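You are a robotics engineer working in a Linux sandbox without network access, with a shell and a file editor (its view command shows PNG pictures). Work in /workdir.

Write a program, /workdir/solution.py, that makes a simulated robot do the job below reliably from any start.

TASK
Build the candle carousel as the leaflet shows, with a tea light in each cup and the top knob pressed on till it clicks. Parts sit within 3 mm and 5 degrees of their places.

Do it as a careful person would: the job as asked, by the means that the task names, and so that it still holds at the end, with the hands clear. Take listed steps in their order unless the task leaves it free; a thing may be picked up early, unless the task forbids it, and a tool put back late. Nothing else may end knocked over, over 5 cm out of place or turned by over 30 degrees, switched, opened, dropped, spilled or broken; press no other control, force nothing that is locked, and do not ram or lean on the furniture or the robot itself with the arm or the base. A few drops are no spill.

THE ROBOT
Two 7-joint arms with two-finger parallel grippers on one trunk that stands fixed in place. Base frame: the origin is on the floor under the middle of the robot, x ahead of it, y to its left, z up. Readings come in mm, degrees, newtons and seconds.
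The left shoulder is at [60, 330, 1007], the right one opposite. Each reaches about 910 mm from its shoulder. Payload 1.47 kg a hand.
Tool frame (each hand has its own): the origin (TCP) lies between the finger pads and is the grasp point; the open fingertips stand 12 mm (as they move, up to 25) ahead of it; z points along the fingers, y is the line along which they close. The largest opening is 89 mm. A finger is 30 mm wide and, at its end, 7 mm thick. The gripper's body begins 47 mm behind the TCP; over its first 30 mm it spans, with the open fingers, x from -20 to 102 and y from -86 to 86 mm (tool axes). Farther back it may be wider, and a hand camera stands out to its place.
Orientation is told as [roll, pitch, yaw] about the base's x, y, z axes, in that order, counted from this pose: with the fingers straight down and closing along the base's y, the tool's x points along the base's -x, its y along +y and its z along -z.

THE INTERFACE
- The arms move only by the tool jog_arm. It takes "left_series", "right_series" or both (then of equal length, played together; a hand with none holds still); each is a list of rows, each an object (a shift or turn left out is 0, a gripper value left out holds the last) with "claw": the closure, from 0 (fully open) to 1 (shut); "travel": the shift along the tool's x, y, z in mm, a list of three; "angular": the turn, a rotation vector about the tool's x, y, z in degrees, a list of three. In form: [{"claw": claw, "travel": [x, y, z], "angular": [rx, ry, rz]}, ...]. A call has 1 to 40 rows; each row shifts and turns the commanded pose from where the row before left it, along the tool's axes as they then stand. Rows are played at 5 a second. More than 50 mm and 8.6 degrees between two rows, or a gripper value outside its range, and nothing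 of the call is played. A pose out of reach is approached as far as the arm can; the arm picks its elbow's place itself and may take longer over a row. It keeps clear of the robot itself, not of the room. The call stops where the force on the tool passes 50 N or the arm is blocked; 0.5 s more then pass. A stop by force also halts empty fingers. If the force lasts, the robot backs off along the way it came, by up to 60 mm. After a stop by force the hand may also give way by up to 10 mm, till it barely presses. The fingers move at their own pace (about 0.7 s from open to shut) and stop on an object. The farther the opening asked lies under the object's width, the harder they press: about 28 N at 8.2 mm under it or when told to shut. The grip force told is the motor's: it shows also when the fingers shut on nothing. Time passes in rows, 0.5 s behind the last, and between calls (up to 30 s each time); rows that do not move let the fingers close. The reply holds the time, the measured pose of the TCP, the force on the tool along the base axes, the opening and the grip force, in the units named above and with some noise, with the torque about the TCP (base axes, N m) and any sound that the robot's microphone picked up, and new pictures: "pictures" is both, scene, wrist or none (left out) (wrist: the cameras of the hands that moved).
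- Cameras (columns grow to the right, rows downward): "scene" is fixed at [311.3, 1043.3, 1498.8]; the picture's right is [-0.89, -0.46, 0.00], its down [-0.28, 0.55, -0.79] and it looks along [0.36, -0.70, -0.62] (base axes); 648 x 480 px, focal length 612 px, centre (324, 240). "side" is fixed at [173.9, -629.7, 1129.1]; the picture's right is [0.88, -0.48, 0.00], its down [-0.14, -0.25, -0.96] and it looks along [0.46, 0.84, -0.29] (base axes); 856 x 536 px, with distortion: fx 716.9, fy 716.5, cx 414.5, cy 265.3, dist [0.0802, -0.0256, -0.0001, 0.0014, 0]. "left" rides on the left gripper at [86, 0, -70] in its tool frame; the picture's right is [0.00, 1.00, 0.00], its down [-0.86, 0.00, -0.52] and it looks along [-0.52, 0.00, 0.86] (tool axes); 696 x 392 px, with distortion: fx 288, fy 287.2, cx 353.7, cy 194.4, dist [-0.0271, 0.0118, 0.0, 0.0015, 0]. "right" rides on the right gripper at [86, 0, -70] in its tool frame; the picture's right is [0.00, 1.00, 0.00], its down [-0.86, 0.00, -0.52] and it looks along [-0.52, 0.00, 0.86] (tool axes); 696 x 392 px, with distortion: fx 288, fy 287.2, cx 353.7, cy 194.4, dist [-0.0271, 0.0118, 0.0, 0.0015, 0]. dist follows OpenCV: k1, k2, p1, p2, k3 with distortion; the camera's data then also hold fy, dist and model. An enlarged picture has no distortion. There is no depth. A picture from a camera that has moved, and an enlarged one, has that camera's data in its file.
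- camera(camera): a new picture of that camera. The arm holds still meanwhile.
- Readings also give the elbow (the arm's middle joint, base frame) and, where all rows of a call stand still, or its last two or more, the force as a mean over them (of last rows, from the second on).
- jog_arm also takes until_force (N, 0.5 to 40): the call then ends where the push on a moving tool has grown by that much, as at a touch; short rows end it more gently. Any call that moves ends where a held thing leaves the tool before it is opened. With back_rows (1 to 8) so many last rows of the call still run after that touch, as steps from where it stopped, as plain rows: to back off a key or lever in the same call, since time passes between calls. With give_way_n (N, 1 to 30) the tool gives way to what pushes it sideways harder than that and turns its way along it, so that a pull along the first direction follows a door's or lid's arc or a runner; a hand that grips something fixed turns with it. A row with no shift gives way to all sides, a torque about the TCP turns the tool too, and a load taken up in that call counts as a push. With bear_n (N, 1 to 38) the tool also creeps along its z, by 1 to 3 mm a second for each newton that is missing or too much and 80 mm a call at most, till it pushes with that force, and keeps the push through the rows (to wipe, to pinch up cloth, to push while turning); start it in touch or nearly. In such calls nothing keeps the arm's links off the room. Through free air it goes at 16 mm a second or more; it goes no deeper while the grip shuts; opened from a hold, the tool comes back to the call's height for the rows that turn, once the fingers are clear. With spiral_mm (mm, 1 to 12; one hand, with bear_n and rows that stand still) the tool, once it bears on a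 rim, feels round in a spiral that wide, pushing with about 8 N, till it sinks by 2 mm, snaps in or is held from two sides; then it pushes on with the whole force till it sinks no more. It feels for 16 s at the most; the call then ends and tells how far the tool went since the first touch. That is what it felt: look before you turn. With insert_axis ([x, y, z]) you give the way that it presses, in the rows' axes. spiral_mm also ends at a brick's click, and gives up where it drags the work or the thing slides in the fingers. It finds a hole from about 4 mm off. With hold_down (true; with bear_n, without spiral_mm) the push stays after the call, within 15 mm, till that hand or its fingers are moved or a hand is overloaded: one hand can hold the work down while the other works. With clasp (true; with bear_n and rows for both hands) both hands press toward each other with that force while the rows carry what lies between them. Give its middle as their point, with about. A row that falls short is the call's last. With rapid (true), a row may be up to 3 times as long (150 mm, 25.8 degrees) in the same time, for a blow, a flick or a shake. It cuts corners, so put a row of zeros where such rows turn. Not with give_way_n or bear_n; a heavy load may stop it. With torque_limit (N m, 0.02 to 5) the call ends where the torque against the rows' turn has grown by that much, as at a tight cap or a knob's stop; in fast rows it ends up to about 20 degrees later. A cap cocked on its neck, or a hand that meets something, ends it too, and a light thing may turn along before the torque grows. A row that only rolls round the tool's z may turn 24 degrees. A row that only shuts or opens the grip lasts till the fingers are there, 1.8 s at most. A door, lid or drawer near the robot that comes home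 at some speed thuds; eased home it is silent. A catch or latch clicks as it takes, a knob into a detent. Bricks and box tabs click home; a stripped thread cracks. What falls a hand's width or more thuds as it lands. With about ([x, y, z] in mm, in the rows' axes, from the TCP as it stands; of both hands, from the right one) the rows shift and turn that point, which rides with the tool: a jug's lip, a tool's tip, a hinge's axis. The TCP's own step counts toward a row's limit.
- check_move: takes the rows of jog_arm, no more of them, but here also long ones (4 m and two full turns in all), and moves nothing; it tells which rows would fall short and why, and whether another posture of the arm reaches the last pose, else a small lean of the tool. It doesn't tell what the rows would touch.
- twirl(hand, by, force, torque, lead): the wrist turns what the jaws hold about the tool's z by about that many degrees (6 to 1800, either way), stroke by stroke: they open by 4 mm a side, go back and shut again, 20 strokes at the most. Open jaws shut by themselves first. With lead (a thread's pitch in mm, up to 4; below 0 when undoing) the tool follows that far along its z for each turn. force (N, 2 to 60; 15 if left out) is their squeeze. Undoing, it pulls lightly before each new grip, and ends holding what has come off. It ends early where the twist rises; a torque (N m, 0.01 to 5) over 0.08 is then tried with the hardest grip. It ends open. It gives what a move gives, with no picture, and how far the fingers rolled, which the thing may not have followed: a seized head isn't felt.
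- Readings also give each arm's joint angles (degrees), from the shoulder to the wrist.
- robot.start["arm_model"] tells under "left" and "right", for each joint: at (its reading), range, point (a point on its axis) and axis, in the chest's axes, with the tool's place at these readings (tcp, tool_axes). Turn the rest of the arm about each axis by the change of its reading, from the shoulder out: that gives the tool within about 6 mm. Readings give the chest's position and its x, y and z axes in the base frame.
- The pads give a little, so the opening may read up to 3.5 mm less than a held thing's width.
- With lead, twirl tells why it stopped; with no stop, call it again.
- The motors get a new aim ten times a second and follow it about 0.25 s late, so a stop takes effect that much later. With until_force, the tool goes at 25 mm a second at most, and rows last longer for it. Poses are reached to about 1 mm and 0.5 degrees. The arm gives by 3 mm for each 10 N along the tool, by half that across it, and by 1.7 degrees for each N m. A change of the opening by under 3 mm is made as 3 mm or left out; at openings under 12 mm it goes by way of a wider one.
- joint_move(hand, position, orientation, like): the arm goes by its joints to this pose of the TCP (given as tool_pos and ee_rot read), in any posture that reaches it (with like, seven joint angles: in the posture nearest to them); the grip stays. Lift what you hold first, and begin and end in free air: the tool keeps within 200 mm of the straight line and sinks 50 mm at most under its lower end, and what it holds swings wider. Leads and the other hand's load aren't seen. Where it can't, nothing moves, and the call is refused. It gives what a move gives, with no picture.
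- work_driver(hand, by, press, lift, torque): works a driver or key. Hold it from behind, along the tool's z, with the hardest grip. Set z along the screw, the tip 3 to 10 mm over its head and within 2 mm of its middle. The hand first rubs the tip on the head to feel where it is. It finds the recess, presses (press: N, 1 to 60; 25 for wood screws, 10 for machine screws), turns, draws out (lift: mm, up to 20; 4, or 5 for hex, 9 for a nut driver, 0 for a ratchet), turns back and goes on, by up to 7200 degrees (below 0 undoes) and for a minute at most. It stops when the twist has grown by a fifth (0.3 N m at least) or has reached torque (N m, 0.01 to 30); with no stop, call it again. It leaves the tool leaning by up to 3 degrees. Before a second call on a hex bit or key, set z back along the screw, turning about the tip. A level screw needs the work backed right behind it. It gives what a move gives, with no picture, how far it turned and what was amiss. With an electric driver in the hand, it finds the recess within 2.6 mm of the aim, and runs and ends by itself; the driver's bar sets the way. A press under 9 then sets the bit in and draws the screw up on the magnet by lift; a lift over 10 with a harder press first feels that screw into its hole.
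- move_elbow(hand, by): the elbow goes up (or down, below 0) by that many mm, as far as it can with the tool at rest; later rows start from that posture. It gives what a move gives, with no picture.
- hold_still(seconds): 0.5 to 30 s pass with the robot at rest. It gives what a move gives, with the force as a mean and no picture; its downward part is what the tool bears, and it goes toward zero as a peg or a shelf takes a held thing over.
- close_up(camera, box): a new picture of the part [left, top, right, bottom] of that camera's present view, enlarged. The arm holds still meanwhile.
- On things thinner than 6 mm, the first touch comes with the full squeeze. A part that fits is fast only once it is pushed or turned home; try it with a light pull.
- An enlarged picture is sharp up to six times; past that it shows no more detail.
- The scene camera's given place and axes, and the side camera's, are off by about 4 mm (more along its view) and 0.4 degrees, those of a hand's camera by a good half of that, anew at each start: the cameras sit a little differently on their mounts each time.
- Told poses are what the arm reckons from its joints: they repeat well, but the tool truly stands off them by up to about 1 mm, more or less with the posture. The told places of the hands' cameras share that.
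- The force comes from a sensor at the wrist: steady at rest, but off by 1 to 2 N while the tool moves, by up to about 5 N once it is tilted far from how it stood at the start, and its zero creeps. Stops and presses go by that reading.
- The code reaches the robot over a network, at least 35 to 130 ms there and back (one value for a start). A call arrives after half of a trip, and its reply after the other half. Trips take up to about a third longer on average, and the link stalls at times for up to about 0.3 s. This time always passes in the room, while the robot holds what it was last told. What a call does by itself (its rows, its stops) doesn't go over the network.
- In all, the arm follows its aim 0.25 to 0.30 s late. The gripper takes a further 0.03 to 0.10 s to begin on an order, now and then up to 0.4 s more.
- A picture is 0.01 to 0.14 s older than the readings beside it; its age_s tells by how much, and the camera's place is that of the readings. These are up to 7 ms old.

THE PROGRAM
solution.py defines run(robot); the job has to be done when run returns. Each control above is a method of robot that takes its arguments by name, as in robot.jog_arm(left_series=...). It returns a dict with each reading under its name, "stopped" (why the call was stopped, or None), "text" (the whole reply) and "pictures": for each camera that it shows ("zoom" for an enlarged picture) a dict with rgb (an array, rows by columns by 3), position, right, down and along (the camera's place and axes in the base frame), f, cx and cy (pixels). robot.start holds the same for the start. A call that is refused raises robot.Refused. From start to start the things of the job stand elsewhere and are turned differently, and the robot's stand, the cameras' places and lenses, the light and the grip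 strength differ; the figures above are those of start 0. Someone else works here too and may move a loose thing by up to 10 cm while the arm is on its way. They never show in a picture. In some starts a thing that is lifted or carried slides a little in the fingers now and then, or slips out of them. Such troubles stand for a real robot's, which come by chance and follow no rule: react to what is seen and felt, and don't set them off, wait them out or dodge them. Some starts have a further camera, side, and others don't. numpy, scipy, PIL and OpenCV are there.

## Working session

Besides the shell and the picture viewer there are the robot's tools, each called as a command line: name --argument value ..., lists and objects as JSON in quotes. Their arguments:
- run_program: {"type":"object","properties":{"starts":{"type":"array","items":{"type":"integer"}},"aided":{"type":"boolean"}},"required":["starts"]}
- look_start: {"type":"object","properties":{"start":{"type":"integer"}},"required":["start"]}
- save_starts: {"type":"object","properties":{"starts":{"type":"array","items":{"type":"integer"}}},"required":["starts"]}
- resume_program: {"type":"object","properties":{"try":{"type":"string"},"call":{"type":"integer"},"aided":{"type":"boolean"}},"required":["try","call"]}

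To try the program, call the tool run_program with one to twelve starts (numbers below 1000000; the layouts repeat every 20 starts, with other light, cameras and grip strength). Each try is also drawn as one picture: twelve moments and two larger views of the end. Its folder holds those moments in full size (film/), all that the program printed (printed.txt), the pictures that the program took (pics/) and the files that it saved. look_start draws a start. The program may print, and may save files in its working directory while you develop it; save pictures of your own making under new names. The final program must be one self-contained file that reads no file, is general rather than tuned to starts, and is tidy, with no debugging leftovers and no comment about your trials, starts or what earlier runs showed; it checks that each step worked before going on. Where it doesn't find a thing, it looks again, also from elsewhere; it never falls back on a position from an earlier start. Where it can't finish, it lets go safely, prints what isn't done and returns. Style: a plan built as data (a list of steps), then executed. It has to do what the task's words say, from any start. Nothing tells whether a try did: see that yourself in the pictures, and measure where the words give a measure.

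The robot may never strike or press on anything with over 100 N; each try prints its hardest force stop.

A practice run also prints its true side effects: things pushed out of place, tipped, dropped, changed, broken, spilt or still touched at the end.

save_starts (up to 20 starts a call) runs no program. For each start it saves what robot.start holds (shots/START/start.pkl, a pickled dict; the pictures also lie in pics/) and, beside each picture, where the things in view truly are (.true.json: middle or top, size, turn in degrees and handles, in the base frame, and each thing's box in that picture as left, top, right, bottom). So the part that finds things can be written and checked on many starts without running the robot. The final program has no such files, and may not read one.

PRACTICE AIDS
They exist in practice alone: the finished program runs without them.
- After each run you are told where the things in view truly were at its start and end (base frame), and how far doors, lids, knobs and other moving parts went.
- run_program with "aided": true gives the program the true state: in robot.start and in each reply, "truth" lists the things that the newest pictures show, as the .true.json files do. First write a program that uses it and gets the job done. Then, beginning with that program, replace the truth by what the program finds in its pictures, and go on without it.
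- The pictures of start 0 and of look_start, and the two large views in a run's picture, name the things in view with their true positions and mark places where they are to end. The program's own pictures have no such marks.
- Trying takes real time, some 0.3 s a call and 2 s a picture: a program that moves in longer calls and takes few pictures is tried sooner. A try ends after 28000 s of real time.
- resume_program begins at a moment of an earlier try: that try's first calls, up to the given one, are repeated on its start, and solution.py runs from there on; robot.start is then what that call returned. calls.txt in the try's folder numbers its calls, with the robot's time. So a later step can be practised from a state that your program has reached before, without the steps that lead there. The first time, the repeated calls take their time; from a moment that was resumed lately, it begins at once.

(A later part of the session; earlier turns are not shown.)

```bash
cd /workdir; python3 -c "
import json,pickle,glob,numpy as np
from collections import Counter
C=Counter()
for i in range(20):
    T=set()
    for f in glob.glob(f'shots/{i}/pics/*.true.json'):
        for t in json.load(open(f))['things']:
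            T.add((t['name'],tuple(t['centre']),t['yaw'],tuple(t['size']),t['tilt'],tuple(t['foot_top_z'])))
    C.update(T)
for k in sorted(C): print(k,C[k])
for i in range(20):
    s=pickle.load(open(f'shots/{i}/start.pkl','rb'))
    print(i,s['left_ee_rot'],s['right_ee_rot'],s['left_joint angles'],s['right_joint angles'],[(c,p['rgb'].shape[:2],p['f']) for c,p in s['pictures'].items()], s['pictures']['side']['position'])
"
cat > solution.py <<'E'
import pickle, numpy as np
def run(robot):
    print([m for m in dir(robot) if not m.startswith('_')])
    r=robot.close_up(camera='side',box=[500,35,780,240])
    print(r.keys()); print({k:v for k,v in r['pictures']['zoom'].items() if k!='rgb'}, r['pictures']['zoom']['rgb'].shape)
    print(r['text'])
    for b in ([540,60,660,150],[640,55,760,145],[520,110,640,200],[620,100,740,190],[590,140,710,230]):
        robot.close_up(camera='side',box=b)
    for b in ([0,30,130,130],[80,10,210,110],[20,110,150,210],[110,70,240,170]):
        robot.close_up(camera='scene',box=b)
    print(robot.start.get('truth'))
E
```

```text
('candle cup', (705.0, -125.0, 732.0), -90.0, (43.0, 43.0, 13.0), 0, (726.0, 739.0)) 20
('candle cup', (705.0, -50.0, 732.0), -90.0, (43.0, 43.0, 13.0), 0, (726.0, 739.0)) 20
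('candle cup', (705.0, 25.0, 732.0), -90.0, (43.0, 43.0, 13.0), 0, (726.0, 739.0)) 20
('candle cup', (705.0, 100.0, 732.0), -90.0, (43.0, 43.0, 13.0), 0, (726.0, 739.0)) 20
('carousel post', (795.0, 95.0, 823.0), -90.0, (30.0, 30.0, 192.0), 0, (728.0, 919.0)) 20
('fan blade', (618.0, 395.0, 742.0), 0.0, (90.0, 37.0, 31.0), 3, (724.0, 760.0)) 20
('fan blade', (618.0, 463.0, 742.0), 0.0, (90.0, 37.0, 31.0), 3, (724.0, 760.0)) 20
('fan blade', (618.0, 531.0, 742.0), 0.0, (90.0, 37.0, 31.0), 3, (724.0, 760.0)) 20
('fan blade', (748.0, 395.0, 742.0), 0.0, (90.0, 37.0, 31.0), 3, (724.0, 760.0)) 20
('fan hub', (695.0, 605.0, 745.0), -90.0, (81.0, 81.0, 14.0), 0, (738.0, 752.0)) 20
('tea light', (615.0, -125.0, 734.0), -90.0, (38.0, 38.0, 16.0), 0, (726.0, 742.0)) 20
('tea light', (615.0, -50.0, 734.0), -90.0, (38.0, 38.0, 16.0), 0, (726.0, 742.0)) 20
('tea light', (615.0, 25.0, 734.0), -90.0, (38.0, 38.0, 16.0), 0, (726.0, 742.0)) 20
('tea light', (615.0, 100.0, 734.0), -90.0, (38.0, 38.0, 16.0), 0, (726.0, 742.0)) 20
('wooden tree', (795.0, -47.0, 760.0), -90.0, (26.0, 26.0, 67.0), 0, (727.0, 794.0)) 20
('wooden tree', (795.0, 17.0, 760.0), -90.0, (26.0, 26.0, 67.0), 0, (727.0, 794.0)) 20
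0 [0.0, 0.0, 0.0] [0.0, 0.0, 0.0] [-37.0, -16.3, -19.6, 115.0, -5.5, 80.4, 125.1] [24.6, 5.2, 13.2, 100.5, -1.2, 74.5, -141.9] [('scene', (480, 648), 611.9), ('right', (392, 696), 288.0), ('left', (392, 696), 288.0), ('side', (536, 856), 716.9)] [ 173.9 -629.7 1129.1]
1 [0.0, 0.0, -0.1] [0.0, 0.0, 0.1] [-57.4, -25.3, 44.8, 123.4, 18.1, 75.7, 159.9] [27.3, 3.6, 8.1, 112.1, -0.5, 64.3, -144.6] [('scene', (480, 648), 659.4), ('right', (392, 696), 288.0), ('left', (392, 696), 288.0), ('side', (536, 856), 603.5)] [ 202.2  899.1 1256.9]
2 [0.0, 0.1, 0.0] [0.0, 0.0, -0.1] [-68.7, -18.9, 44.9, 121.6, 13.8, 72.5, 150.5] [43.7, -13.2, -5.0, 113.4, -1.2, 79.8, -140.9] [('scene', (480, 648), 485.7), ('right', (392, 696), 288.0), ('left', (392, 696), 288.0), ('side', (536, 856), 716.9)] [  52.6  894.1 1094.6]
3 [0.0, -0.1, 0.0] [0.0, 0.0, 0.1] [69.1, -48.9, -48.5, 125.2, -34.4, 91.6, -148.7] [28.3, 3.2, 7.1, 109.8, -0.4, 67.0, -144.5] [('scene', (480, 648), 487.4), ('right', (392, 696), 288.0), ('left', (392, 696), 288.0), ('side', (536, 856), 716.9)] [-165.3 1113.7 1229.5]
4 [0.0, 0.0, 0.0] [0.1, 0.0, 0.0] [-29.6, -10.4, 13.9, 122.4, 2.7, 67.7, 163.1] [7.2, 27.6, 32.0, 82.1, -14.7, 74.5, -139.8] [('scene', (480, 648), 437.2), ('right', (392, 696), 288.0), ('left', (392, 696), 288.0), ('side', (536, 856), 716.9)] [ 276.4 1342.6 1296.7]
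5 [0.0, 0.0, 0.0] [0.0, 0.0, 0.0] [67.0, -53.3, -47.0, 127.2, -36.0, 94.2, -148.7] [15.8, 13.9, 22.5, 91.1, -5.5, 76.1, -141.0] [('scene', (480, 648), 659.4), ('right', (392, 696), 288.0), ('left', (392, 696), 288.0), ('side', (536, 856), 716.9)] [-149.7 1085.8 1302.5]
6 [0.0, -0.1, 0.0] [0.0, -0.2, 0.0] [-53.4, -21.4, 36.9, 115.5, 12.8, 82.0, 159.7] [26.0, 5.7, 12.4, 96.4, -1.4, 77.9, -141.4] [('scene', (480, 648), 659.4), ('right', (392, 696), 288.0), ('left', (392, 696), 288.0), ('side', (536, 856), 612.4)] [ 379.4 -558.3 1153.7]
7 [-0.1, 0.1, -0.1] [0.0, 0.0, 0.0] [-32.2, -16.7, -23.6, 114.7, -6.7, 80.8, 126.1] [29.3, 7.3, 10.0, 98.6, -1.3, 74.2, -140.4] [('scene', (480, 648), 603.8), ('right', (392, 696), 288.0), ('left', (392, 696), 288.0), ('side', (536, 856), 687.6)] [ 105.9 -526.  1301.1]
8 [0.0, 0.0, 0.0] [0.0, 0.1, 0.0] [45.1, -31.6, -34.3, 125.4, -17.3, 81.9, -162.5] [29.5, 6.9, 9.4, 100.6, -1.2, 72.6, -140.9] [('scene', (480, 648), 452.6), ('right', (392, 696), 288.0), ('left', (392, 696), 288.0), ('side', (536, 856), 595.2)] [ 394.5 1039.8 1220. ]
9 [0.1, -0.2, -0.1] [0.0, -0.1, 0.0] [-62.8, -26.7, 39.5, 125.2, 17.1, 76.4, 149.4] [25.6, 6.8, 13.6, 94.9, -1.7, 78.4, -140.5] [('scene', (480, 648), 655.1), ('right', (392, 696), 288.0), ('left', (392, 696), 288.0), ('side', (536, 856), 599.4)] [ 373.9 -548.9 1166.8]
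10 [0.0, 0.0, 0.0] [0.0, 0.0, 0.1] [-84.4, -25.8, 57.4, 123.7, 22.7, 72.3, 142.9] [22.2, 4.2, 14.5, 105.9, -1.1, 70.0, -142.9] [('scene', (480, 648), 476.8), ('right', (392, 696), 288.0), ('left', (392, 696), 288.0), ('side', (536, 856), 681.2)] [ 458.  1105.2 1093.7]
11 [-0.1, 0.0, 0.0] [0.0, 0.0, 0.0] [-77.9, -19.6, 52.5, 116.6, 16.0, 76.1, 149.0] [7.3, 23.4, 31.3, 80.9, -12.1, 79.0, -141.3] [('scene', (480, 648), 477.1), ('right', (392, 696), 288.0), ('left', (392, 696), 288.0), ('side', (536, 856), 716.9)] [  61.3  871.7 1093.6]
12 [0.1, 0.0, 0.0] [0.0, 0.0, 0.1] [-40.2, -14.2, 20.6, 115.9, 5.0, 77.4, 158.7] [28.4, 7.0, 10.8, 91.8, -1.3, 81.4, -140.7] [('scene', (480, 648), 659.4), ('right', (392, 696), 288.0), ('left', (392, 696), 288.0), ('side', (536, 856), 634.3)] [ 289.  -537.6 1127.5]
13 [0.0, 0.1, 0.1] [0.0, 0.0, 0.1] [-68.5, -35.7, 40.2, 122.0, 22.1, 87.1, 144.8] [11.1, 3.4, 17.0, 100.1, -1.0, 76.7, -151.8] [('scene', (480, 648), 659.4), ('right', (392, 696), 288.0), ('left', (392, 696), 288.0), ('side', (536, 856), 637.6)] [ 101.8  843.7 1221.1]
14 [0.0, 0.0, 0.0] [0.0, 0.0, 0.1] [-52.4, -36.0, 34.3, 127.0, 19.5, 84.4, 154.5] [25.9, -2.2, 5.7, 114.7, 0.2, 67.5, -148.5] [('scene', (480, 648), 511.0), ('right', (392, 696), 288.0), ('left', (392, 696), 288.0), ('side', (536, 856), 684.9)] [ 292.7 1029.4 1118.1]
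15 [0.0, 0.0, 0.1] [0.0, 0.0, 0.1] [65.1, -37.4, -45.1, 123.3, -25.5, 85.6, -151.3] [13.3, 17.3, 25.5, 86.6, -7.6, 77.8, -140.7] [('scene', (480, 648), 490.5), ('right', (392, 696), 288.0), ('left', (392, 696), 288.0), ('side', (536, 856), 651.4)] [ 379.  -578.  1084.5]
16 [0.0, 0.0, 0.1] [0.0, 0.0, -0.1] [-46.0, -10.6, 28.1, 114.1, 5.1, 75.3, 160.5] [27.2, 5.2, 10.6, 96.2, -1.0, 78.7, -142.0] [('scene', (480, 648), 507.1), ('right', (392, 696), 288.0), ('left', (392, 696), 288.0), ('side', (536, 856), 716.9)] [-106.  1157.7 1254.1]
17 [0.0, -0.1, 0.0] [0.0, 0.0, 0.0] [-90.2, -14.7, 71.4, 104.7, 14.2, 80.4, 158.2] [37.1, -8.3, 3.6, 110.6, 0.5, 77.7, -139.4] [('scene', (480, 648), 497.9), ('right', (392, 696), 288.0), ('left', (392, 696), 288.0), ('side', (536, 856), 581.9)] [ 221.8  939.  1276.5]
18 [0.0, 0.0, -0.1] [0.1, 0.0, 0.0] [-41.0, -15.9, -16.1, 114.8, -4.4, 80.5, 124.1] [28.8, 0.6, 4.6, 113.0, 0.0, 66.4, -146.6] [('scene', (480, 648), 622.1), ('right', (392, 696), 288.0), ('left', (392, 696), 288.0), ('side', (536, 856), 701.7)] [ 518.3 -713.6 1236. ]
19 [-0.1, 0.0, 0.1] [0.0, 0.0, 0.1] [-32.3, -16.8, -23.6, 115.6, -6.7, 80.0, 126.2] [-1.1, 9.2, -26.6, 104.0, 4.4, 67.9, 150.8] [('scene', (480, 648), 609.7), ('right', (392, 696), 288.0), ('left', (392, 696), 288.0), ('side', (536, 856), 716.9)] [ 385.9 1192.2 1194.4]
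```

run_program --starts '[0]' --aided true

```text
start 0: the program ran to its end; ended at 1 s after 10 calls; force stops 0; side effects: none; picture: runs/002_start0/film.png
truly, at the start (base frame, mm): carousel post middle [795.0, 95.0, 823.0], turned -90.0 degrees; wooden tree middle [795.0, 17.0, 760.0], turned -90.0 degrees; wooden tree middle [795.0, -47.0, 760.0], turned -90.0 degrees; candle cup middle [705.0, 100.0, 732.0], turned -90.0 degrees; tea light middle [615.0, 100.0, 734.0], turned -90.0 degrees; candle cup middle [705.0, 25.0, 732.0], turned -90.0 degrees; tea light middle [615.0, 25.0, 734.0], turned -90.0 degrees; candle cup middle [705.0, -50.0, 732.0], turned -90.0 degrees; tea light middle [615.0, -50.0, 734.0], turned -90.0 degrees; candle cup middle [705.0, -125.0, 732.0], turned -90.0 degrees; tea light middle [615.0, -125.0, 734.0], turned -90.0 degrees; fan hub middle [695.0, 605.0, 745.0], turned -90.0 degrees; fan blade middle [618.0, 395.0, 742.0], turned 0.0 degrees; fan blade middle [618.0, 463.0, 742.0], turned 0.0 degrees; fan blade middle [618.0, 531.0, 742.0], turned 0.0 degrees; fan blade middle [748.0, 395.0, 742.0], turned 0.0 degrees
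truly, at the end (base frame, mm): carousel post middle [795.0, 95.0, 823.0], turned -90.0 degrees; wooden tree middle [795.0, 17.0, 760.0], turned -90.0 degrees; wooden tree middle [795.0, -47.0, 760.0], turned -90.0 degrees; candle cup middle [705.0, 100.0, 732.0], turned -90.0 degrees; tea light middle [615.0, 100.0, 734.0], turned -90.0 degrees; candle cup middle [705.0, 25.0, 732.0], turned -90.0 degrees; tea light middle [615.0, 25.0, 734.0], turned -90.0 degrees; candle cup middle [705.0, -50.0, 732.0], turned -90.0 degrees; tea light middle [615.0, -50.0, 734.0], turned -90.0 degrees; candle cup middle [705.0, -125.0, 732.0], turned -90.0 degrees; tea light middle [615.0, -125.0, 734.0], turned -90.0 degrees; fan hub middle [695.0, 605.0, 745.0], turned -90.0 degrees; fan blade middle [618.0, 395.0, 742.0], turned 0.0 degrees; fan blade middle [618.0, 463.0, 742.0], turned 0.0 degrees; fan blade middle [618.0, 531.0, 742.0], turned 0.0 degrees; fan blade middle [748.0, 395.0, 742.0], turned 0.0 degrees
73.9, -629.7, 1129.1]), 'right': array([ 0.8784, -0.4779,  0.    ]), 'down': array([-0.1373, -0.2523, -0.9579]), 'along': array([ 0.4578,  0.8414, -0.2872]), 'f': 1890.1, 'cx': -155.7, 'cy': 601.9, 'age_s': 0.069} (537, 856, 3)
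2.64 times; it has an f, cx and cy of its own
[{'name': 'carousel post', 'centre': [795.0, 95.0, 823.0], 'size': [30.0, 30.0, 192.0], 'yaw': -90.0, 'tilt': 0, 'foot_top_z': [728.0, 919.0]}, {'name': 'wooden tree', 'centre': [795.0, 17.0, 760.0], 'size': [26.0, 26.0, 67.0], 'yaw': -90.0, 'tilt': 0, 'foot_top_z': [727.0, 794.0]}, {'name': 'wooden tree', 'centre': [795.0, -47.0, 760.0], 'size': [26.0, 26.0, 67.0], 'yaw': -90.0, 'tilt': 0, 'foot_top_z': [727.0, 794.0]}, {'name': 'candle cup', 'centre': [705.0, 100.0, 732.0], 'size': [43.0, 43.0, 13.0], 'yaw': -90.0, 'tilt': 0, 'foot_top_z': [726.0, 739.0]}, {'name': 'tea light', 'centre': [615.0, 100.0, 734.0], 'size': [38.0, 38.0, 16.0], 'yaw': -90.0, 'tilt': 0, 'foot_top_z': [726.0, 742.0]}, {'name': 'candle cup', 'centre': [705.0, 25.0, 732.0], 'size': [43.0, 43.0, 13.0], 'yaw': -90.0, 'tilt': 0, 'foot_top_z': [726.0, 739.0]}, {'name': 'tea light', 'centre': [615.0, 25.0, 734.0], 'size': [38.0, 38.0, 16.0], 'yaw': -90.0, 'tilt': 0, 'foot_top_z': [726.0, 742.0]}, {'name': 'candle cup', 'centre': [705.0, -50.0, 732.0], 'size': [43.0, 43.0, 13.0], 'yaw': -90.0, 'tilt': 0, 'foot_top_z': [726.0, 739.0]}, {'name': 'tea light', 'centre': [615.0, -50.0, 734.0], 'size': [38.0, 38.0, 16.0], 'yaw': -90.0, 'tilt': 0, 'foot_top_z': [726.0, 742.0]}, {'name': 'candle cup', 'centre': [705.0, -125.0, 732.0], 'size': [43.0, 43.0, 13.0], 'yaw': -90.0, 'tilt': 0, 'foot_top_z': [726.0, 739.0]}, {'name': 'tea light', 'centre': [615.0, -125.0, 734.0], 'size': [38.0, 38.0, 16.0], 'yaw': -90.0, 'tilt': 0, 'foot_top_z': [726.0, 742.0]}, {'name': 'fan hub', 'centre': [695.0, 605.0, 745.0], 'size': [81.0, 81.0, 14.0], 'yaw': -90.0, 'tilt': 0, 'foot_top_z': [738.0, 752.0]}, {'name': 'fan blade', 'centre': [618.0, 395.0, 742.0], 'size': [90.0, 37.0, 31.0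], 'yaw': 0.0, 'tilt': 3, 'foot_top_z': [724.0, 760.0]}, {'name': 'fan blade', 'centre': [618.0, 463.0, 742.0], 'size': [90.0, 37.0, 31.0], 'yaw': 0.0, 'tilt': 3, 'foot_top_z': [724.0, 760.0]}, {'name': 'fan blade', 'centre': [618.0, 531.0, 742.0], 'size': [90.0, 37.0, 31.0], 'yaw': 0.0, 'tilt': 3, 'foot_top_z': [724.0, 760.0]}, {'name': 'fan blade', 'centre': [748.0, 395.0, 742.0], 'size': [90.0, 37.0, 31.0], 'yaw': 0.0, 'tilt': 3, 'foot_top_z': [724.0, 760.0]}]
```

```bash
cd /workdir; ls -R runs | head -60; cat runs/002_start0/printed.txt | head -20 | cut -c1-600; cat runs/002_start0/calls.txt
```

```text
runs:
002_start0

runs/002_start0:
calls.txt
film
film.png
pics
printed.txt
solution.py

runs/002_start0/film:
00_0s.png
01_0s.png
02_0s.png
03_0s.png
04_0s.png
05_0s.png
06_1s.png
07_1s.png
08_1s.png
09_1s.png
10_1s.png
11_1s.png

runs/002_start0/pics:
000_left.json
000_left.png
000_right.json
000_right.png
000_scene.json
000_scene.png
000_side.json
000_side.png
001_zoom.json
001_zoom.png
002_zoom.json
002_zoom.png
003_zoom.json
003_zoom.png
004_zoom.json
004_zoom.png
005_zoom.json
005_zoom.png
006_zoom.json
006_zoom.png
007_zoom.json
007_zoom.png
008_zoom.json
008_zoom.png
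009_zoom.json
009_zoom.png
010_zoom.json
010_zoom.png
['Refused', 'start']
dict_keys(['stopped', 'text', '2.64 times; it has an f, cx and cy of its own', 'truth', 'pictures'])
{'position': array([ 173.9, -629.7, 1129.1]), 'right': array([ 0.8784, -0.4779,  0.    ]), 'down': array([-0.1373, -0.2523, -0.9579]), 'along': array([ 0.4578,  0.8414, -0.2872]), 'f': 1890.1, 'cx': -155.7, 'cy': 601.9, 'age_s': 0.069} (537, 856, 3)
2.64 times; it has an f, cx and cy of its own
[{'name': 'carousel post', 'centre': [795.0, 95.0, 823.0], 'size': [30.0, 30.0, 192.0], 'yaw': -90.0, 'tilt': 0, 'foot_top_z': [728.0, 919.0]}, {'name': 'wooden tree', 'centre': [795.0, 17.0, 760.0], 'size': [26.0, 26.0, 67.0], 'yaw': -90.0, 'tilt': 0, 'foot_top_z': [727.0, 794.0]}, {'name': 'wooden tree', 'centre': [795.0, -47.0, 760.0], 'size': [26.0, 26.0, 67.0], 'yaw': -90.0, 'tilt': 0, 'foot_top_z': [727.0, 794.0]}, {'name': 'candle cup', 'centre': [705.0, 100.0, 732.0], 'size': [43.0, 43.0, 13.0], 'yaw': -90.0, 'tilt': 0, 'foot_top_z': [726.0, 739.0]}, {'name': 'tea light', 'centre': [61
1 0.1 s close_up
2 0.2 s close_up
3 0.2 s close_up
4 0.3 s close_up
5 0.4 s close_up
6 0.5 s close_up
7 0.5 s close_up
8 0.6 s close_up
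9 0.7 s close_up
10 0.8 s close_up
```

View /workdir/runs/002_start0/pics/001_zoom.png

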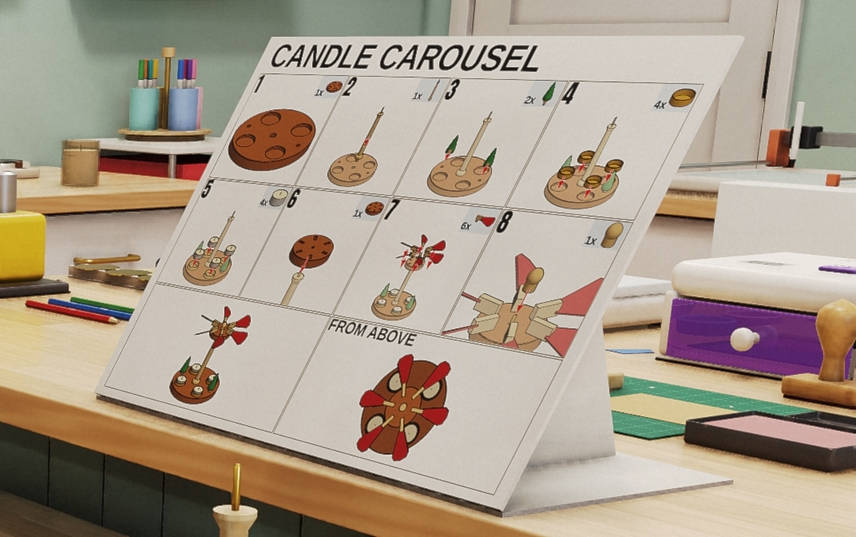

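```bash
cd /workdir; mkdir -p dev; cat > dev/mont.py <<'E'
import sys
from PIL import Image
def mont(files,out,cols=2,w=None):
    ims=[Image.open(f).convert('RGB') for f in files]
    if w: ims=[i.resize((w,int(i.height*w/i.width)),Image.LANCZOS) for i in ims]
    W=max(i.width for i in ims);H=max(i.height for i in ims)
    rows=(len(ims)+cols-1)//cols
    M=Image.new('RGB',(W*cols,H*rows))
    for k,i in enumerate(ims): M.paste(i,(W*(k%cols),H*(k//cols)))
    M.save(out)
if __name__=='__main__':
    mont(sys.argv[4:],sys.argv[1],int(sys.argv[2]),int(sys.argv[3]) or None)
E
python3 dev/mont.py /tmp/a.png 2 0 runs/002_start0/pics/00{2,3,4,5}_zoom.png
```

```text
(no output)
```

View /tmp/a.png

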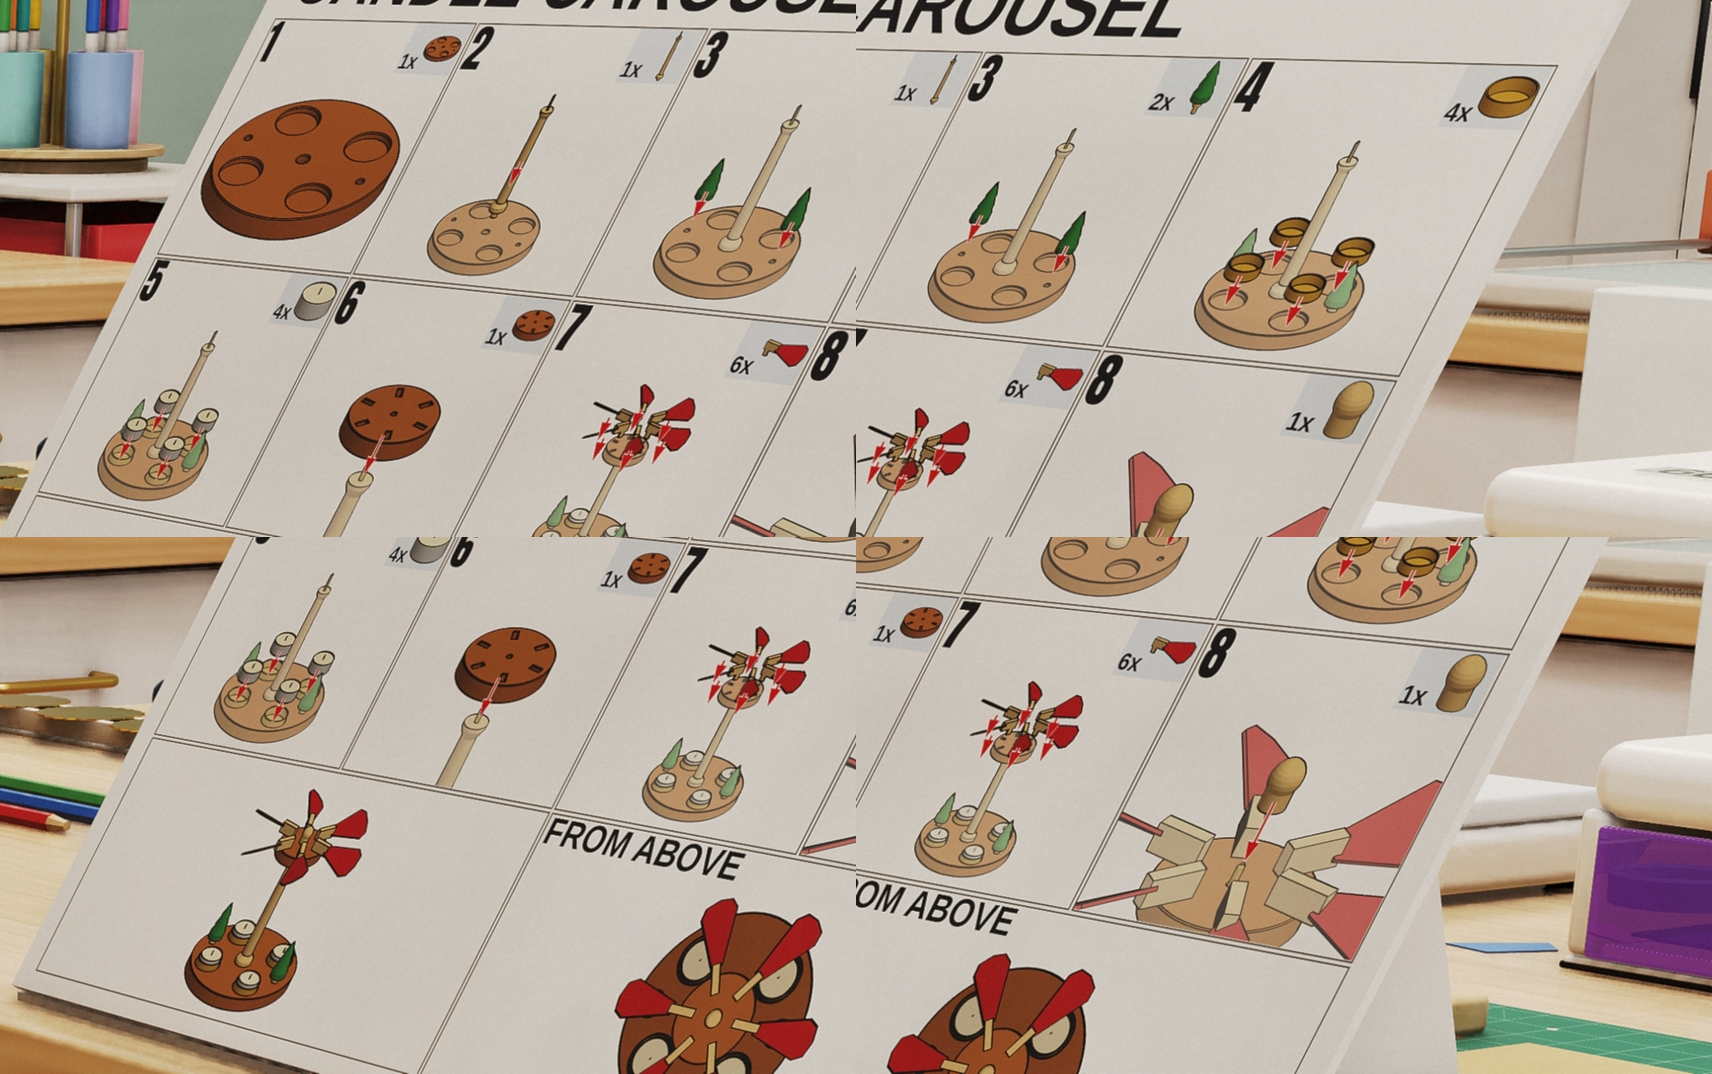

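```bash
cd /workdir; cat > solution.py <<'E'
import numpy as np
def run(robot):
    for b in ([230,0,480,190],[520,200,680,390],[360,280,540,360],[285,235,460,320],[420,330,660,480]):
        robot.close_up(camera='side',box=b)
    for b in ([255,210,405,305],[190,330,340,425],[480,0,620,110]):
        robot.close_up(camera='scene',box=b)
E
```

```text
(no output)
```

run_program --starts '[0]' --aided true

```text
start 0: the program ran to its end; ended at 1 s after 8 calls; force stops 0; side effects: none; picture: runs/003_start0/film.png
truly, at the start (base frame, mm): carousel post middle [795.0, 95.0, 823.0], turned -90.0 degrees; wooden tree middle [795.0, 17.0, 760.0], turned -90.0 degrees; wooden tree middle [795.0, -47.0, 760.0], turned -90.0 degrees; candle cup middle [705.0, 100.0, 732.0], turned -90.0 degrees; tea light middle [615.0, 100.0, 734.0], turned -90.0 degrees; candle cup middle [705.0, 25.0, 732.0], turned -90.0 degrees; tea light middle [615.0, 25.0, 734.0], turned -90.0 degrees; candle cup middle [705.0, -50.0, 732.0], turned -90.0 degrees; tea light middle [615.0, -50.0, 734.0], turned -90.0 degrees; candle cup middle [705.0, -125.0, 732.0], turned -90.0 degrees; tea light middle [615.0, -125.0, 734.0], turned -90.0 degrees; fan hub middle [695.0, 605.0, 745.0], turned -90.0 degrees; fan blade middle [618.0, 395.0, 742.0], turned 0.0 degrees; fan blade middle [618.0, 463.0, 742.0], turned 0.0 degrees; fan blade middle [618.0, 531.0, 742.0], turned 0.0 degrees; fan blade middle [748.0, 395.0, 742.0], turned 0.0 degrees
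truly, at the end (base frame, mm): carousel post middle [795.0, 95.0, 823.0], turned -90.0 degrees; wooden tree middle [795.0, 17.0, 760.0], turned -90.0 degrees; wooden tree middle [795.0, -47.0, 760.0], turned -90.0 degrees; candle cup middle [705.0, 100.0, 732.0], turned -90.0 degrees; tea light middle [615.0, 100.0, 734.0], turned -90.0 degrees; candle cup middle [705.0, 25.0, 732.0], turned -90.0 degrees; tea light middle [615.0, 25.0, 734.0], turned -90.0 degrees; candle cup middle [705.0, -50.0, 732.0], turned -90.0 degrees; tea light middle [615.0, -50.0, 734.0], turned -90.0 degrees; candle cup middle [705.0, -125.0, 732.0], turned -90.0 degrees; tea light middle [615.0, -125.0, 734.0], turned -90.0 degrees; fan hub middle [695.0, 605.0, 745.0], turned -90.0 degrees; fan blade middle [618.0, 395.0, 742.0], turned 0.0 degrees; fan blade middle [618.0, 463.0, 742.0], turned 0.0 degrees; fan blade middle [618.0, 531.0, 742.0], turned 0.0 degrees; fan blade middle [748.0, 395.0, 742.0], turned 0.0 degrees
```

```bash
cd /workdir; python3 dev/mont.py /tmp/a.png 2 0 runs/003_start0/pics/00{1,2,3,4}_zoom.png;  python3 dev/mont.py /tmp/b.png 2 0 runs/003_start0/pics/00{5,6,7,8}_zoom.png
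```

```text
(no output)
```

View /tmp/a.png

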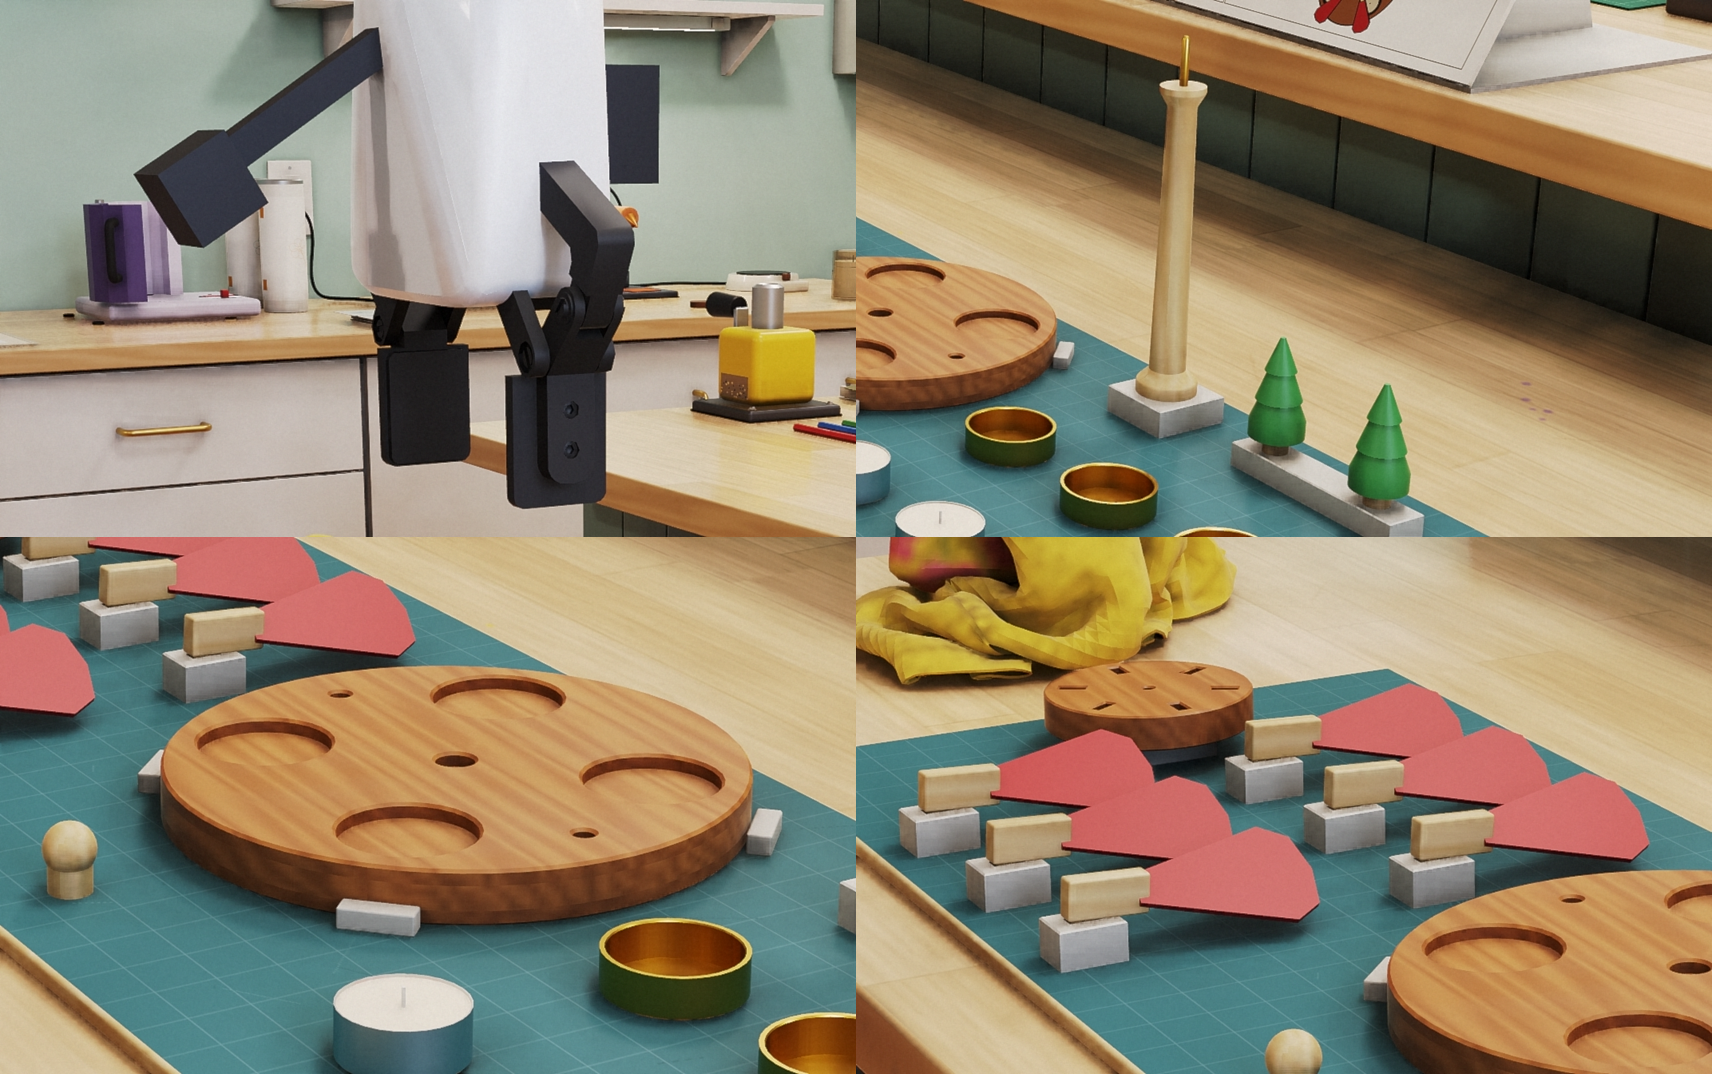

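View /tmp/b.png

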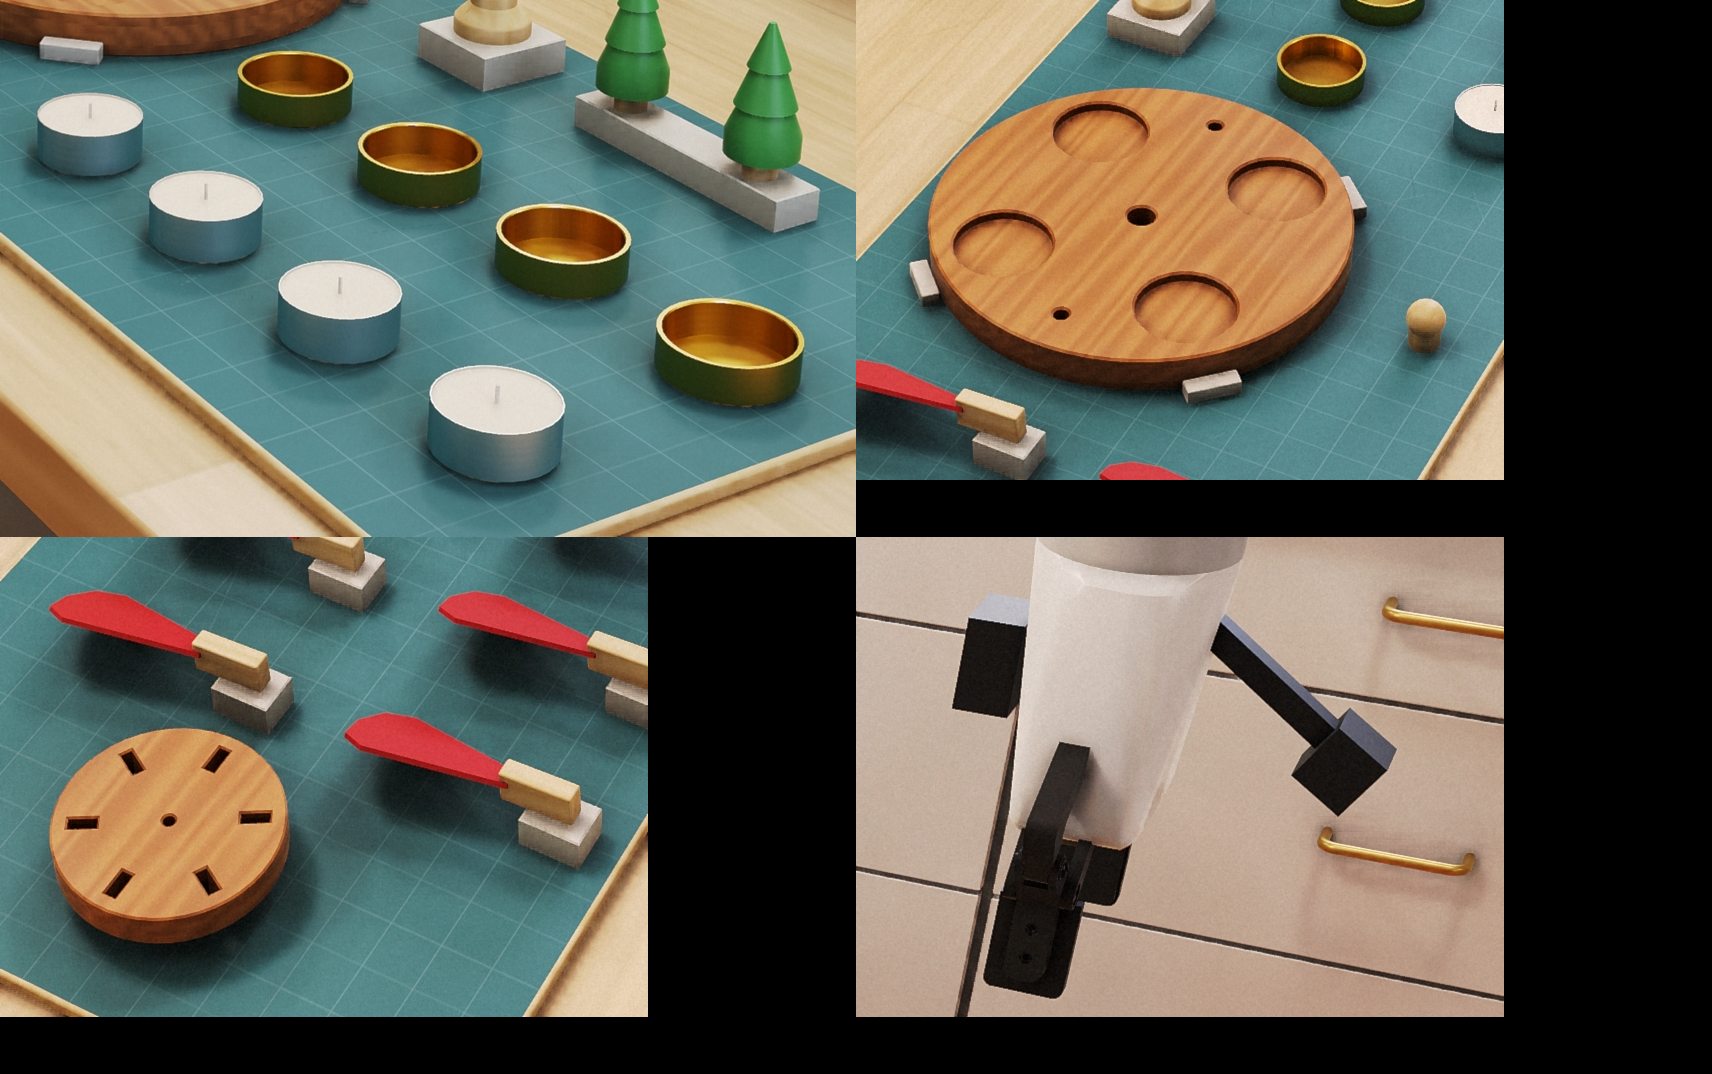

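```bash
cd /workdir; cat > dev/kin.py <<'E'
import pickle, numpy as np
from scipy.spatial.transform import Rotation as Rot
from scipy.optimize import least_squares
R0=np.diag([-1.,1,-1])
def rz(a): return Rot.from_euler('z',a,degrees=True).as_matrix()
def ry(a): return Rot.from_euler('y',a,degrees=True).as_matrix()
def rx(a): return Rot.from_euler('x',a,degrees=True).as_matrix()
def toolR(az,tilt):
    "camera side toward azimuth az, fingers leaning toward az by tilt"
    return rz(az)@ry(-tilt)@np.diag([1.,-1,-1])
class Arm:
    def __init__(s,start,hand):
        m=start['arm_model'][hand]; s.at=np.array(m['at']); s.rng=np.array(m['range'])
        c=np.array(start['chest position'])
        s.pt=np.array(m['point'])+c; s.ax=np.array(m['axis']); s.ax/=np.linalg.norm(s.ax,axis=1)[:,None]
        s.tcp=np.array(m['tcp'])+c; s.R=np.array(m['tool_axes']).T
    def fk(s,q,pts=False):
        R=np.eye(3);t=np.zeros(3);P=[];A=[]
        for i in range(7):
            P.append(R@s.pt[i]+t);A.append(R@s.ax[i])
            Ri=Rot.from_rotvec(s.ax[i]*np.radians(q[i]-s.at[i])).as_matrix()
            t=t+R@(s.pt[i]-Ri@s.pt[i]);R=R@Ri
        if pts: return R@s.tcp+t,R@s.R,np.array(P),np.array(A)
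        return R@s.tcp+t,R@s.R
    def ik(s,p,R,q0,w=0.02):
        def f(q):
            a,B=s.fk(q)
            return np.r_[a-p,200*Rot.from_matrix(B@R.T).as_rotvec(),w*(q-q0)*0.1]
        r=least_squares(f,np.clip(q0,s.rng[:,0]+1,s.rng[:,1]-1),bounds=(s.rng[:,0],s.rng[:,1]))
        return r.x,np.linalg.norm(r.fun[:6])
if __name__=='__main__':
    np.set_printoptions(precision=1,suppress=True,linewidth=150)
    st=pickle.load(open('shots/4/start.pkl','rb'))
    L=Arm(st,'left')
    s2=pickle.load(open('shots/3/start.pkl','rb'))
    print(L.fk(np.array(s2['left_joint angles'])),s2['left_tool_pos'])
    q0=np.array([0,-30,0,90,0,60,0.])
    print(L.fk(q0,True))
    for name,p in [('post',(795,95,860)),('postup',(795,95,920)),('tree1',(795,17,765)),('tree2',(795,-47,765)),('tree2up',(795,-47,830)),('cup4',(705,-125,745)),('cup4up',(705,-125,830)),('tea4',(615,-125,745)),('hub',(695,605,760)),('hubtop',(695,250,950)),('hubtop+',(730,250,990)),('bl',(713,531,760))]:
        p=np.array(p,float); az=np.degrees(np.arctan2(p[1]-330,p[0]-60))
        for tilt in (0,10,20,30,40):
            q,e=L.ik(p,toolR(az,tilt),q0)
            print(name,tilt,round(az),q,round(e,1))
E
python3 dev/kin.py
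```

```text
(array([ 404.9,  349.8, 1052.9]), array([[-1.,  0.,  0.],
       [ 0.,  1., -0.],
       [-0., -0., -1.]])) [405.0, 349.7, 1053.2]
(array([ 468.6,  330. , 1467.6]), array([[ 0.5,  0. ,  0.9],
       [-0. , -1. ,  0. ],
       [ 0.9, -0. , -0.5]]), array([[  60. ,  330.1, 1006.9],
       [  60. ,  330.1, 1006.9],
       [ -86.5,  330.1, 1260.7],
       [ -41. ,  330.1, 1286.9],
       [ 216.9,  330.1, 1525.3],
       [ 216.9,  330.1, 1525.3],
       [ 338.9,  330.1, 1542.5]]), array([[ 0. ,  0. , -1. ],
       [ 0. ,  1. ,  0. ],
       [ 0.5, -0. , -0.9],
       [ 0. ,  1. , -0. ],
       [-0.9, -0. , -0.5],
       [-0. ,  1. ,  0. ],
       [-0.9, -0. ,  0.5]]))
post 0 -18 [17.7 72.3  0.1 22.9 -0.1 77.3  0. ] 33.7
post 10 -18 [17.7 72.8 -0.  22.9  0.  72.8 -0. ] 6.7
post 20 -18 [16.2 55.3  2.9 58.  -3.1 46.7  1.3] 0.0
post 30 -18 [15.7 48.6  2.8 75.  -3.9 26.4  2.3] 0.0
post 40 -18 [16.4 46.3  1.4 85.5 -3.6  8.1  2.7] 0.0
postup 0 -18 [17.7 67.4  0.1 22.9 -0.1 80.7  0. ] 40.2
postup 10 -18 [17.7 67.8 -0.  22.9  0.  76.4 -0. ] 13.0
postup 20 -18 [16.3 52.8  2.9 52.6 -2.8 54.6  1.1] 0.0
postup 30 -18 [15.4 44.2  3.4 72.6 -3.8 33.3  2.1] 0.0
postup 40 -18 [15.6 40.7  2.5 84.7 -4.2 14.7  2.9] 0.0
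tree1 0 -23 [23.1 80.9  0.  22.9 -0.  65.9  0. ] 47.7
tree1 10 -23 [23.1 81.7  0.  22.9 -0.  60.8  0. ] 21.8
tree1 20 -23 [22.3 75.6  2.2 36.7 -2.6 47.7  0.8] 0.0
tree1 30 -23 [21.5 65.3  2.5 61.1 -4.2 23.6  2.2] 0.0
tree1 40 -23 [22.2 63.1  0.9 71.9 -3.4  5.   2.6] 0.0
tree2 0 -27 [27.1 81.5  0.  22.9 -0.  61.7  0. ] 65.9
tree2 10 -27 [27.1 82.5  0.  22.9 -0.  56.3  0. ] 40.6
tree2 20 -27 [27.1 83.7  0.  22.9 -0.  50.2  0. ] 16.2
tree2 30 -27 [26.1 75.7  2.5 41.5 -3.5 32.8  1.4] 0.0
tree2 40 -27 [26.  69.9  1.7 58.6 -4.2 11.5  2.6] 0.0
tree2up 0 -27 [27.1 76.2  0.  22.9 -0.  66.5  0. ] 66.6
tree2up 10 -27 [27.1 77.   0.  22.9 -0.  61.5  0. ] 40.6
tree2up 20 -27 [27.1 78.1  0.  22.9 -0.  55.9  0. ] 15.4
tree2up 30 -27 [25.8 68.   3.  44.9 -3.8 37.1  1.5] 0.0
tree2up 40 -27 [25.5 61.7  2.4 62.7 -4.8 15.7  2.9] 0.0
cup4 0 -35 [35.2 82.4  0.1 22.9 -0.1 65.7  0. ] 41.8
cup4 10 -35 [35.2 83.2 -0.  22.9  0.  60.5 -0. ] 16.0
cup4 20 -35 [33.5 72.6  3.9 45.7 -4.9 41.8  1.9] 0.0
cup4 30 -35 [32.8 65.4  3.4 64.7 -6.5 20.1  3.8] 0.0
cup4 40 -35 [34.2 63.9  0.8 74.2 -4.5  1.9  3.6] 0.0
cup4up 0 -35 [35.2 75.2  0.  22.9 -0.  72.4  0. ] 42.8
cup4up 10 -35 [35.2 75.9  0.  22.9 -0.  67.7  0. ] 16.2
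cup4up 20 -35 [33.2 64.1  4.5 47.3 -5.1 48.8  1.9] 0.0
cup4up 30 -35 [32.  55.7  4.8 67.6 -7.  26.9  3.9] 0.0
cup4up 40 -35 [33.  53.1  2.3 78.7 -6.6  8.3  4.7] 0.0
tea4 0 -39 [37.7 72.2  4.4 39.6 -4.5 68.3  1.4] 0.0
tea4 10 -39 [35.4 58.9  6.3 67.3 -7.4 44.1  3.7] 0.0
tea4 20 -39 [34.9 53.4  5.5 82.  -8.9 24.9  5.5] 0.0
tea4 30 -39 [36.9 51.4  2.2 91.8 -7.6  6.9  5.8] 0.0
tea4 40 -39 [ 39.3  52.3  -0.   98.   -0.2 -10.3   0.2] 0.0
hub 0 23 [-21.3  60.   -3.8  59.6   3.8  60.5  -1.7] 0.0
hub 10 23 [-20.3  51.4  -4.3  78.4   5.   40.4  -2.8] 0.0
hub 20 23 [-20.3  46.9  -3.5  91.2   5.8  22.   -3.8] 0.0
hub 30 23 [-22.   45.5  -1.1 100.2   4.5   4.4  -3.5] 0.0
hub 40 23 [-23.4  46.8  -0.2 106.   -0.7 -12.8   0.7] 0.0
hubtop 0 -7 [ 5.9 35.6  1.9 70.  -1.2 74.4  0.6] 0.0
hubtop 10 -7 [ 5.3 26.5  2.4 87.1 -1.3 56.4  0.8] 0.0
hubtop 20 -7 [  4.8  20.1   2.6 100.5  -1.4  39.4   0.9] 0.0
hubtop 30 -7 [  4.6  16.2   2.6 111.4  -1.7  22.4   1.2] 0.0
hubtop 40 -7 [  5.3  14.8   1.7 120.   -2.2   5.2   1.7] 0.0
hubtop+ 0 -7 [ 6.4 49.4  1.1 40.2 -0.8 90.3  0.3] 0.0
hubtop+ 10 -7 [ 5.6 33.6  1.9 69.4 -1.2 66.9  0.6] 0.0
hubtop+ 20 -7 [ 5.  25.2  2.3 86.4 -1.3 48.4  0.8] 0.0
hubtop+ 30 -7 [ 4.6 19.8  2.4 99.3 -1.5 30.9  1. ] 0.0
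hubtop+ 40 -7 [  4.7  17.1   2.1 109.3  -1.9  13.6   1.4] 0.0
bl 0 17 [-15.3  57.4  -3.   64.3   2.9  58.4  -1.4] 0.0
bl 10 17 [-14.7  49.5  -3.2  81.7   3.8  38.8  -2.1] 0.0
bl 20 17 [-14.8  45.4  -2.5  93.9   4.3  20.7  -2.9] 0.0
bl 30 17 [-16.2  44.2  -0.6 102.6   3.1   3.1  -2.5] 0.0
bl 40 17 [-17.   45.7  -0.2 108.3  -0.7 -14.    0.8] 0.0
```

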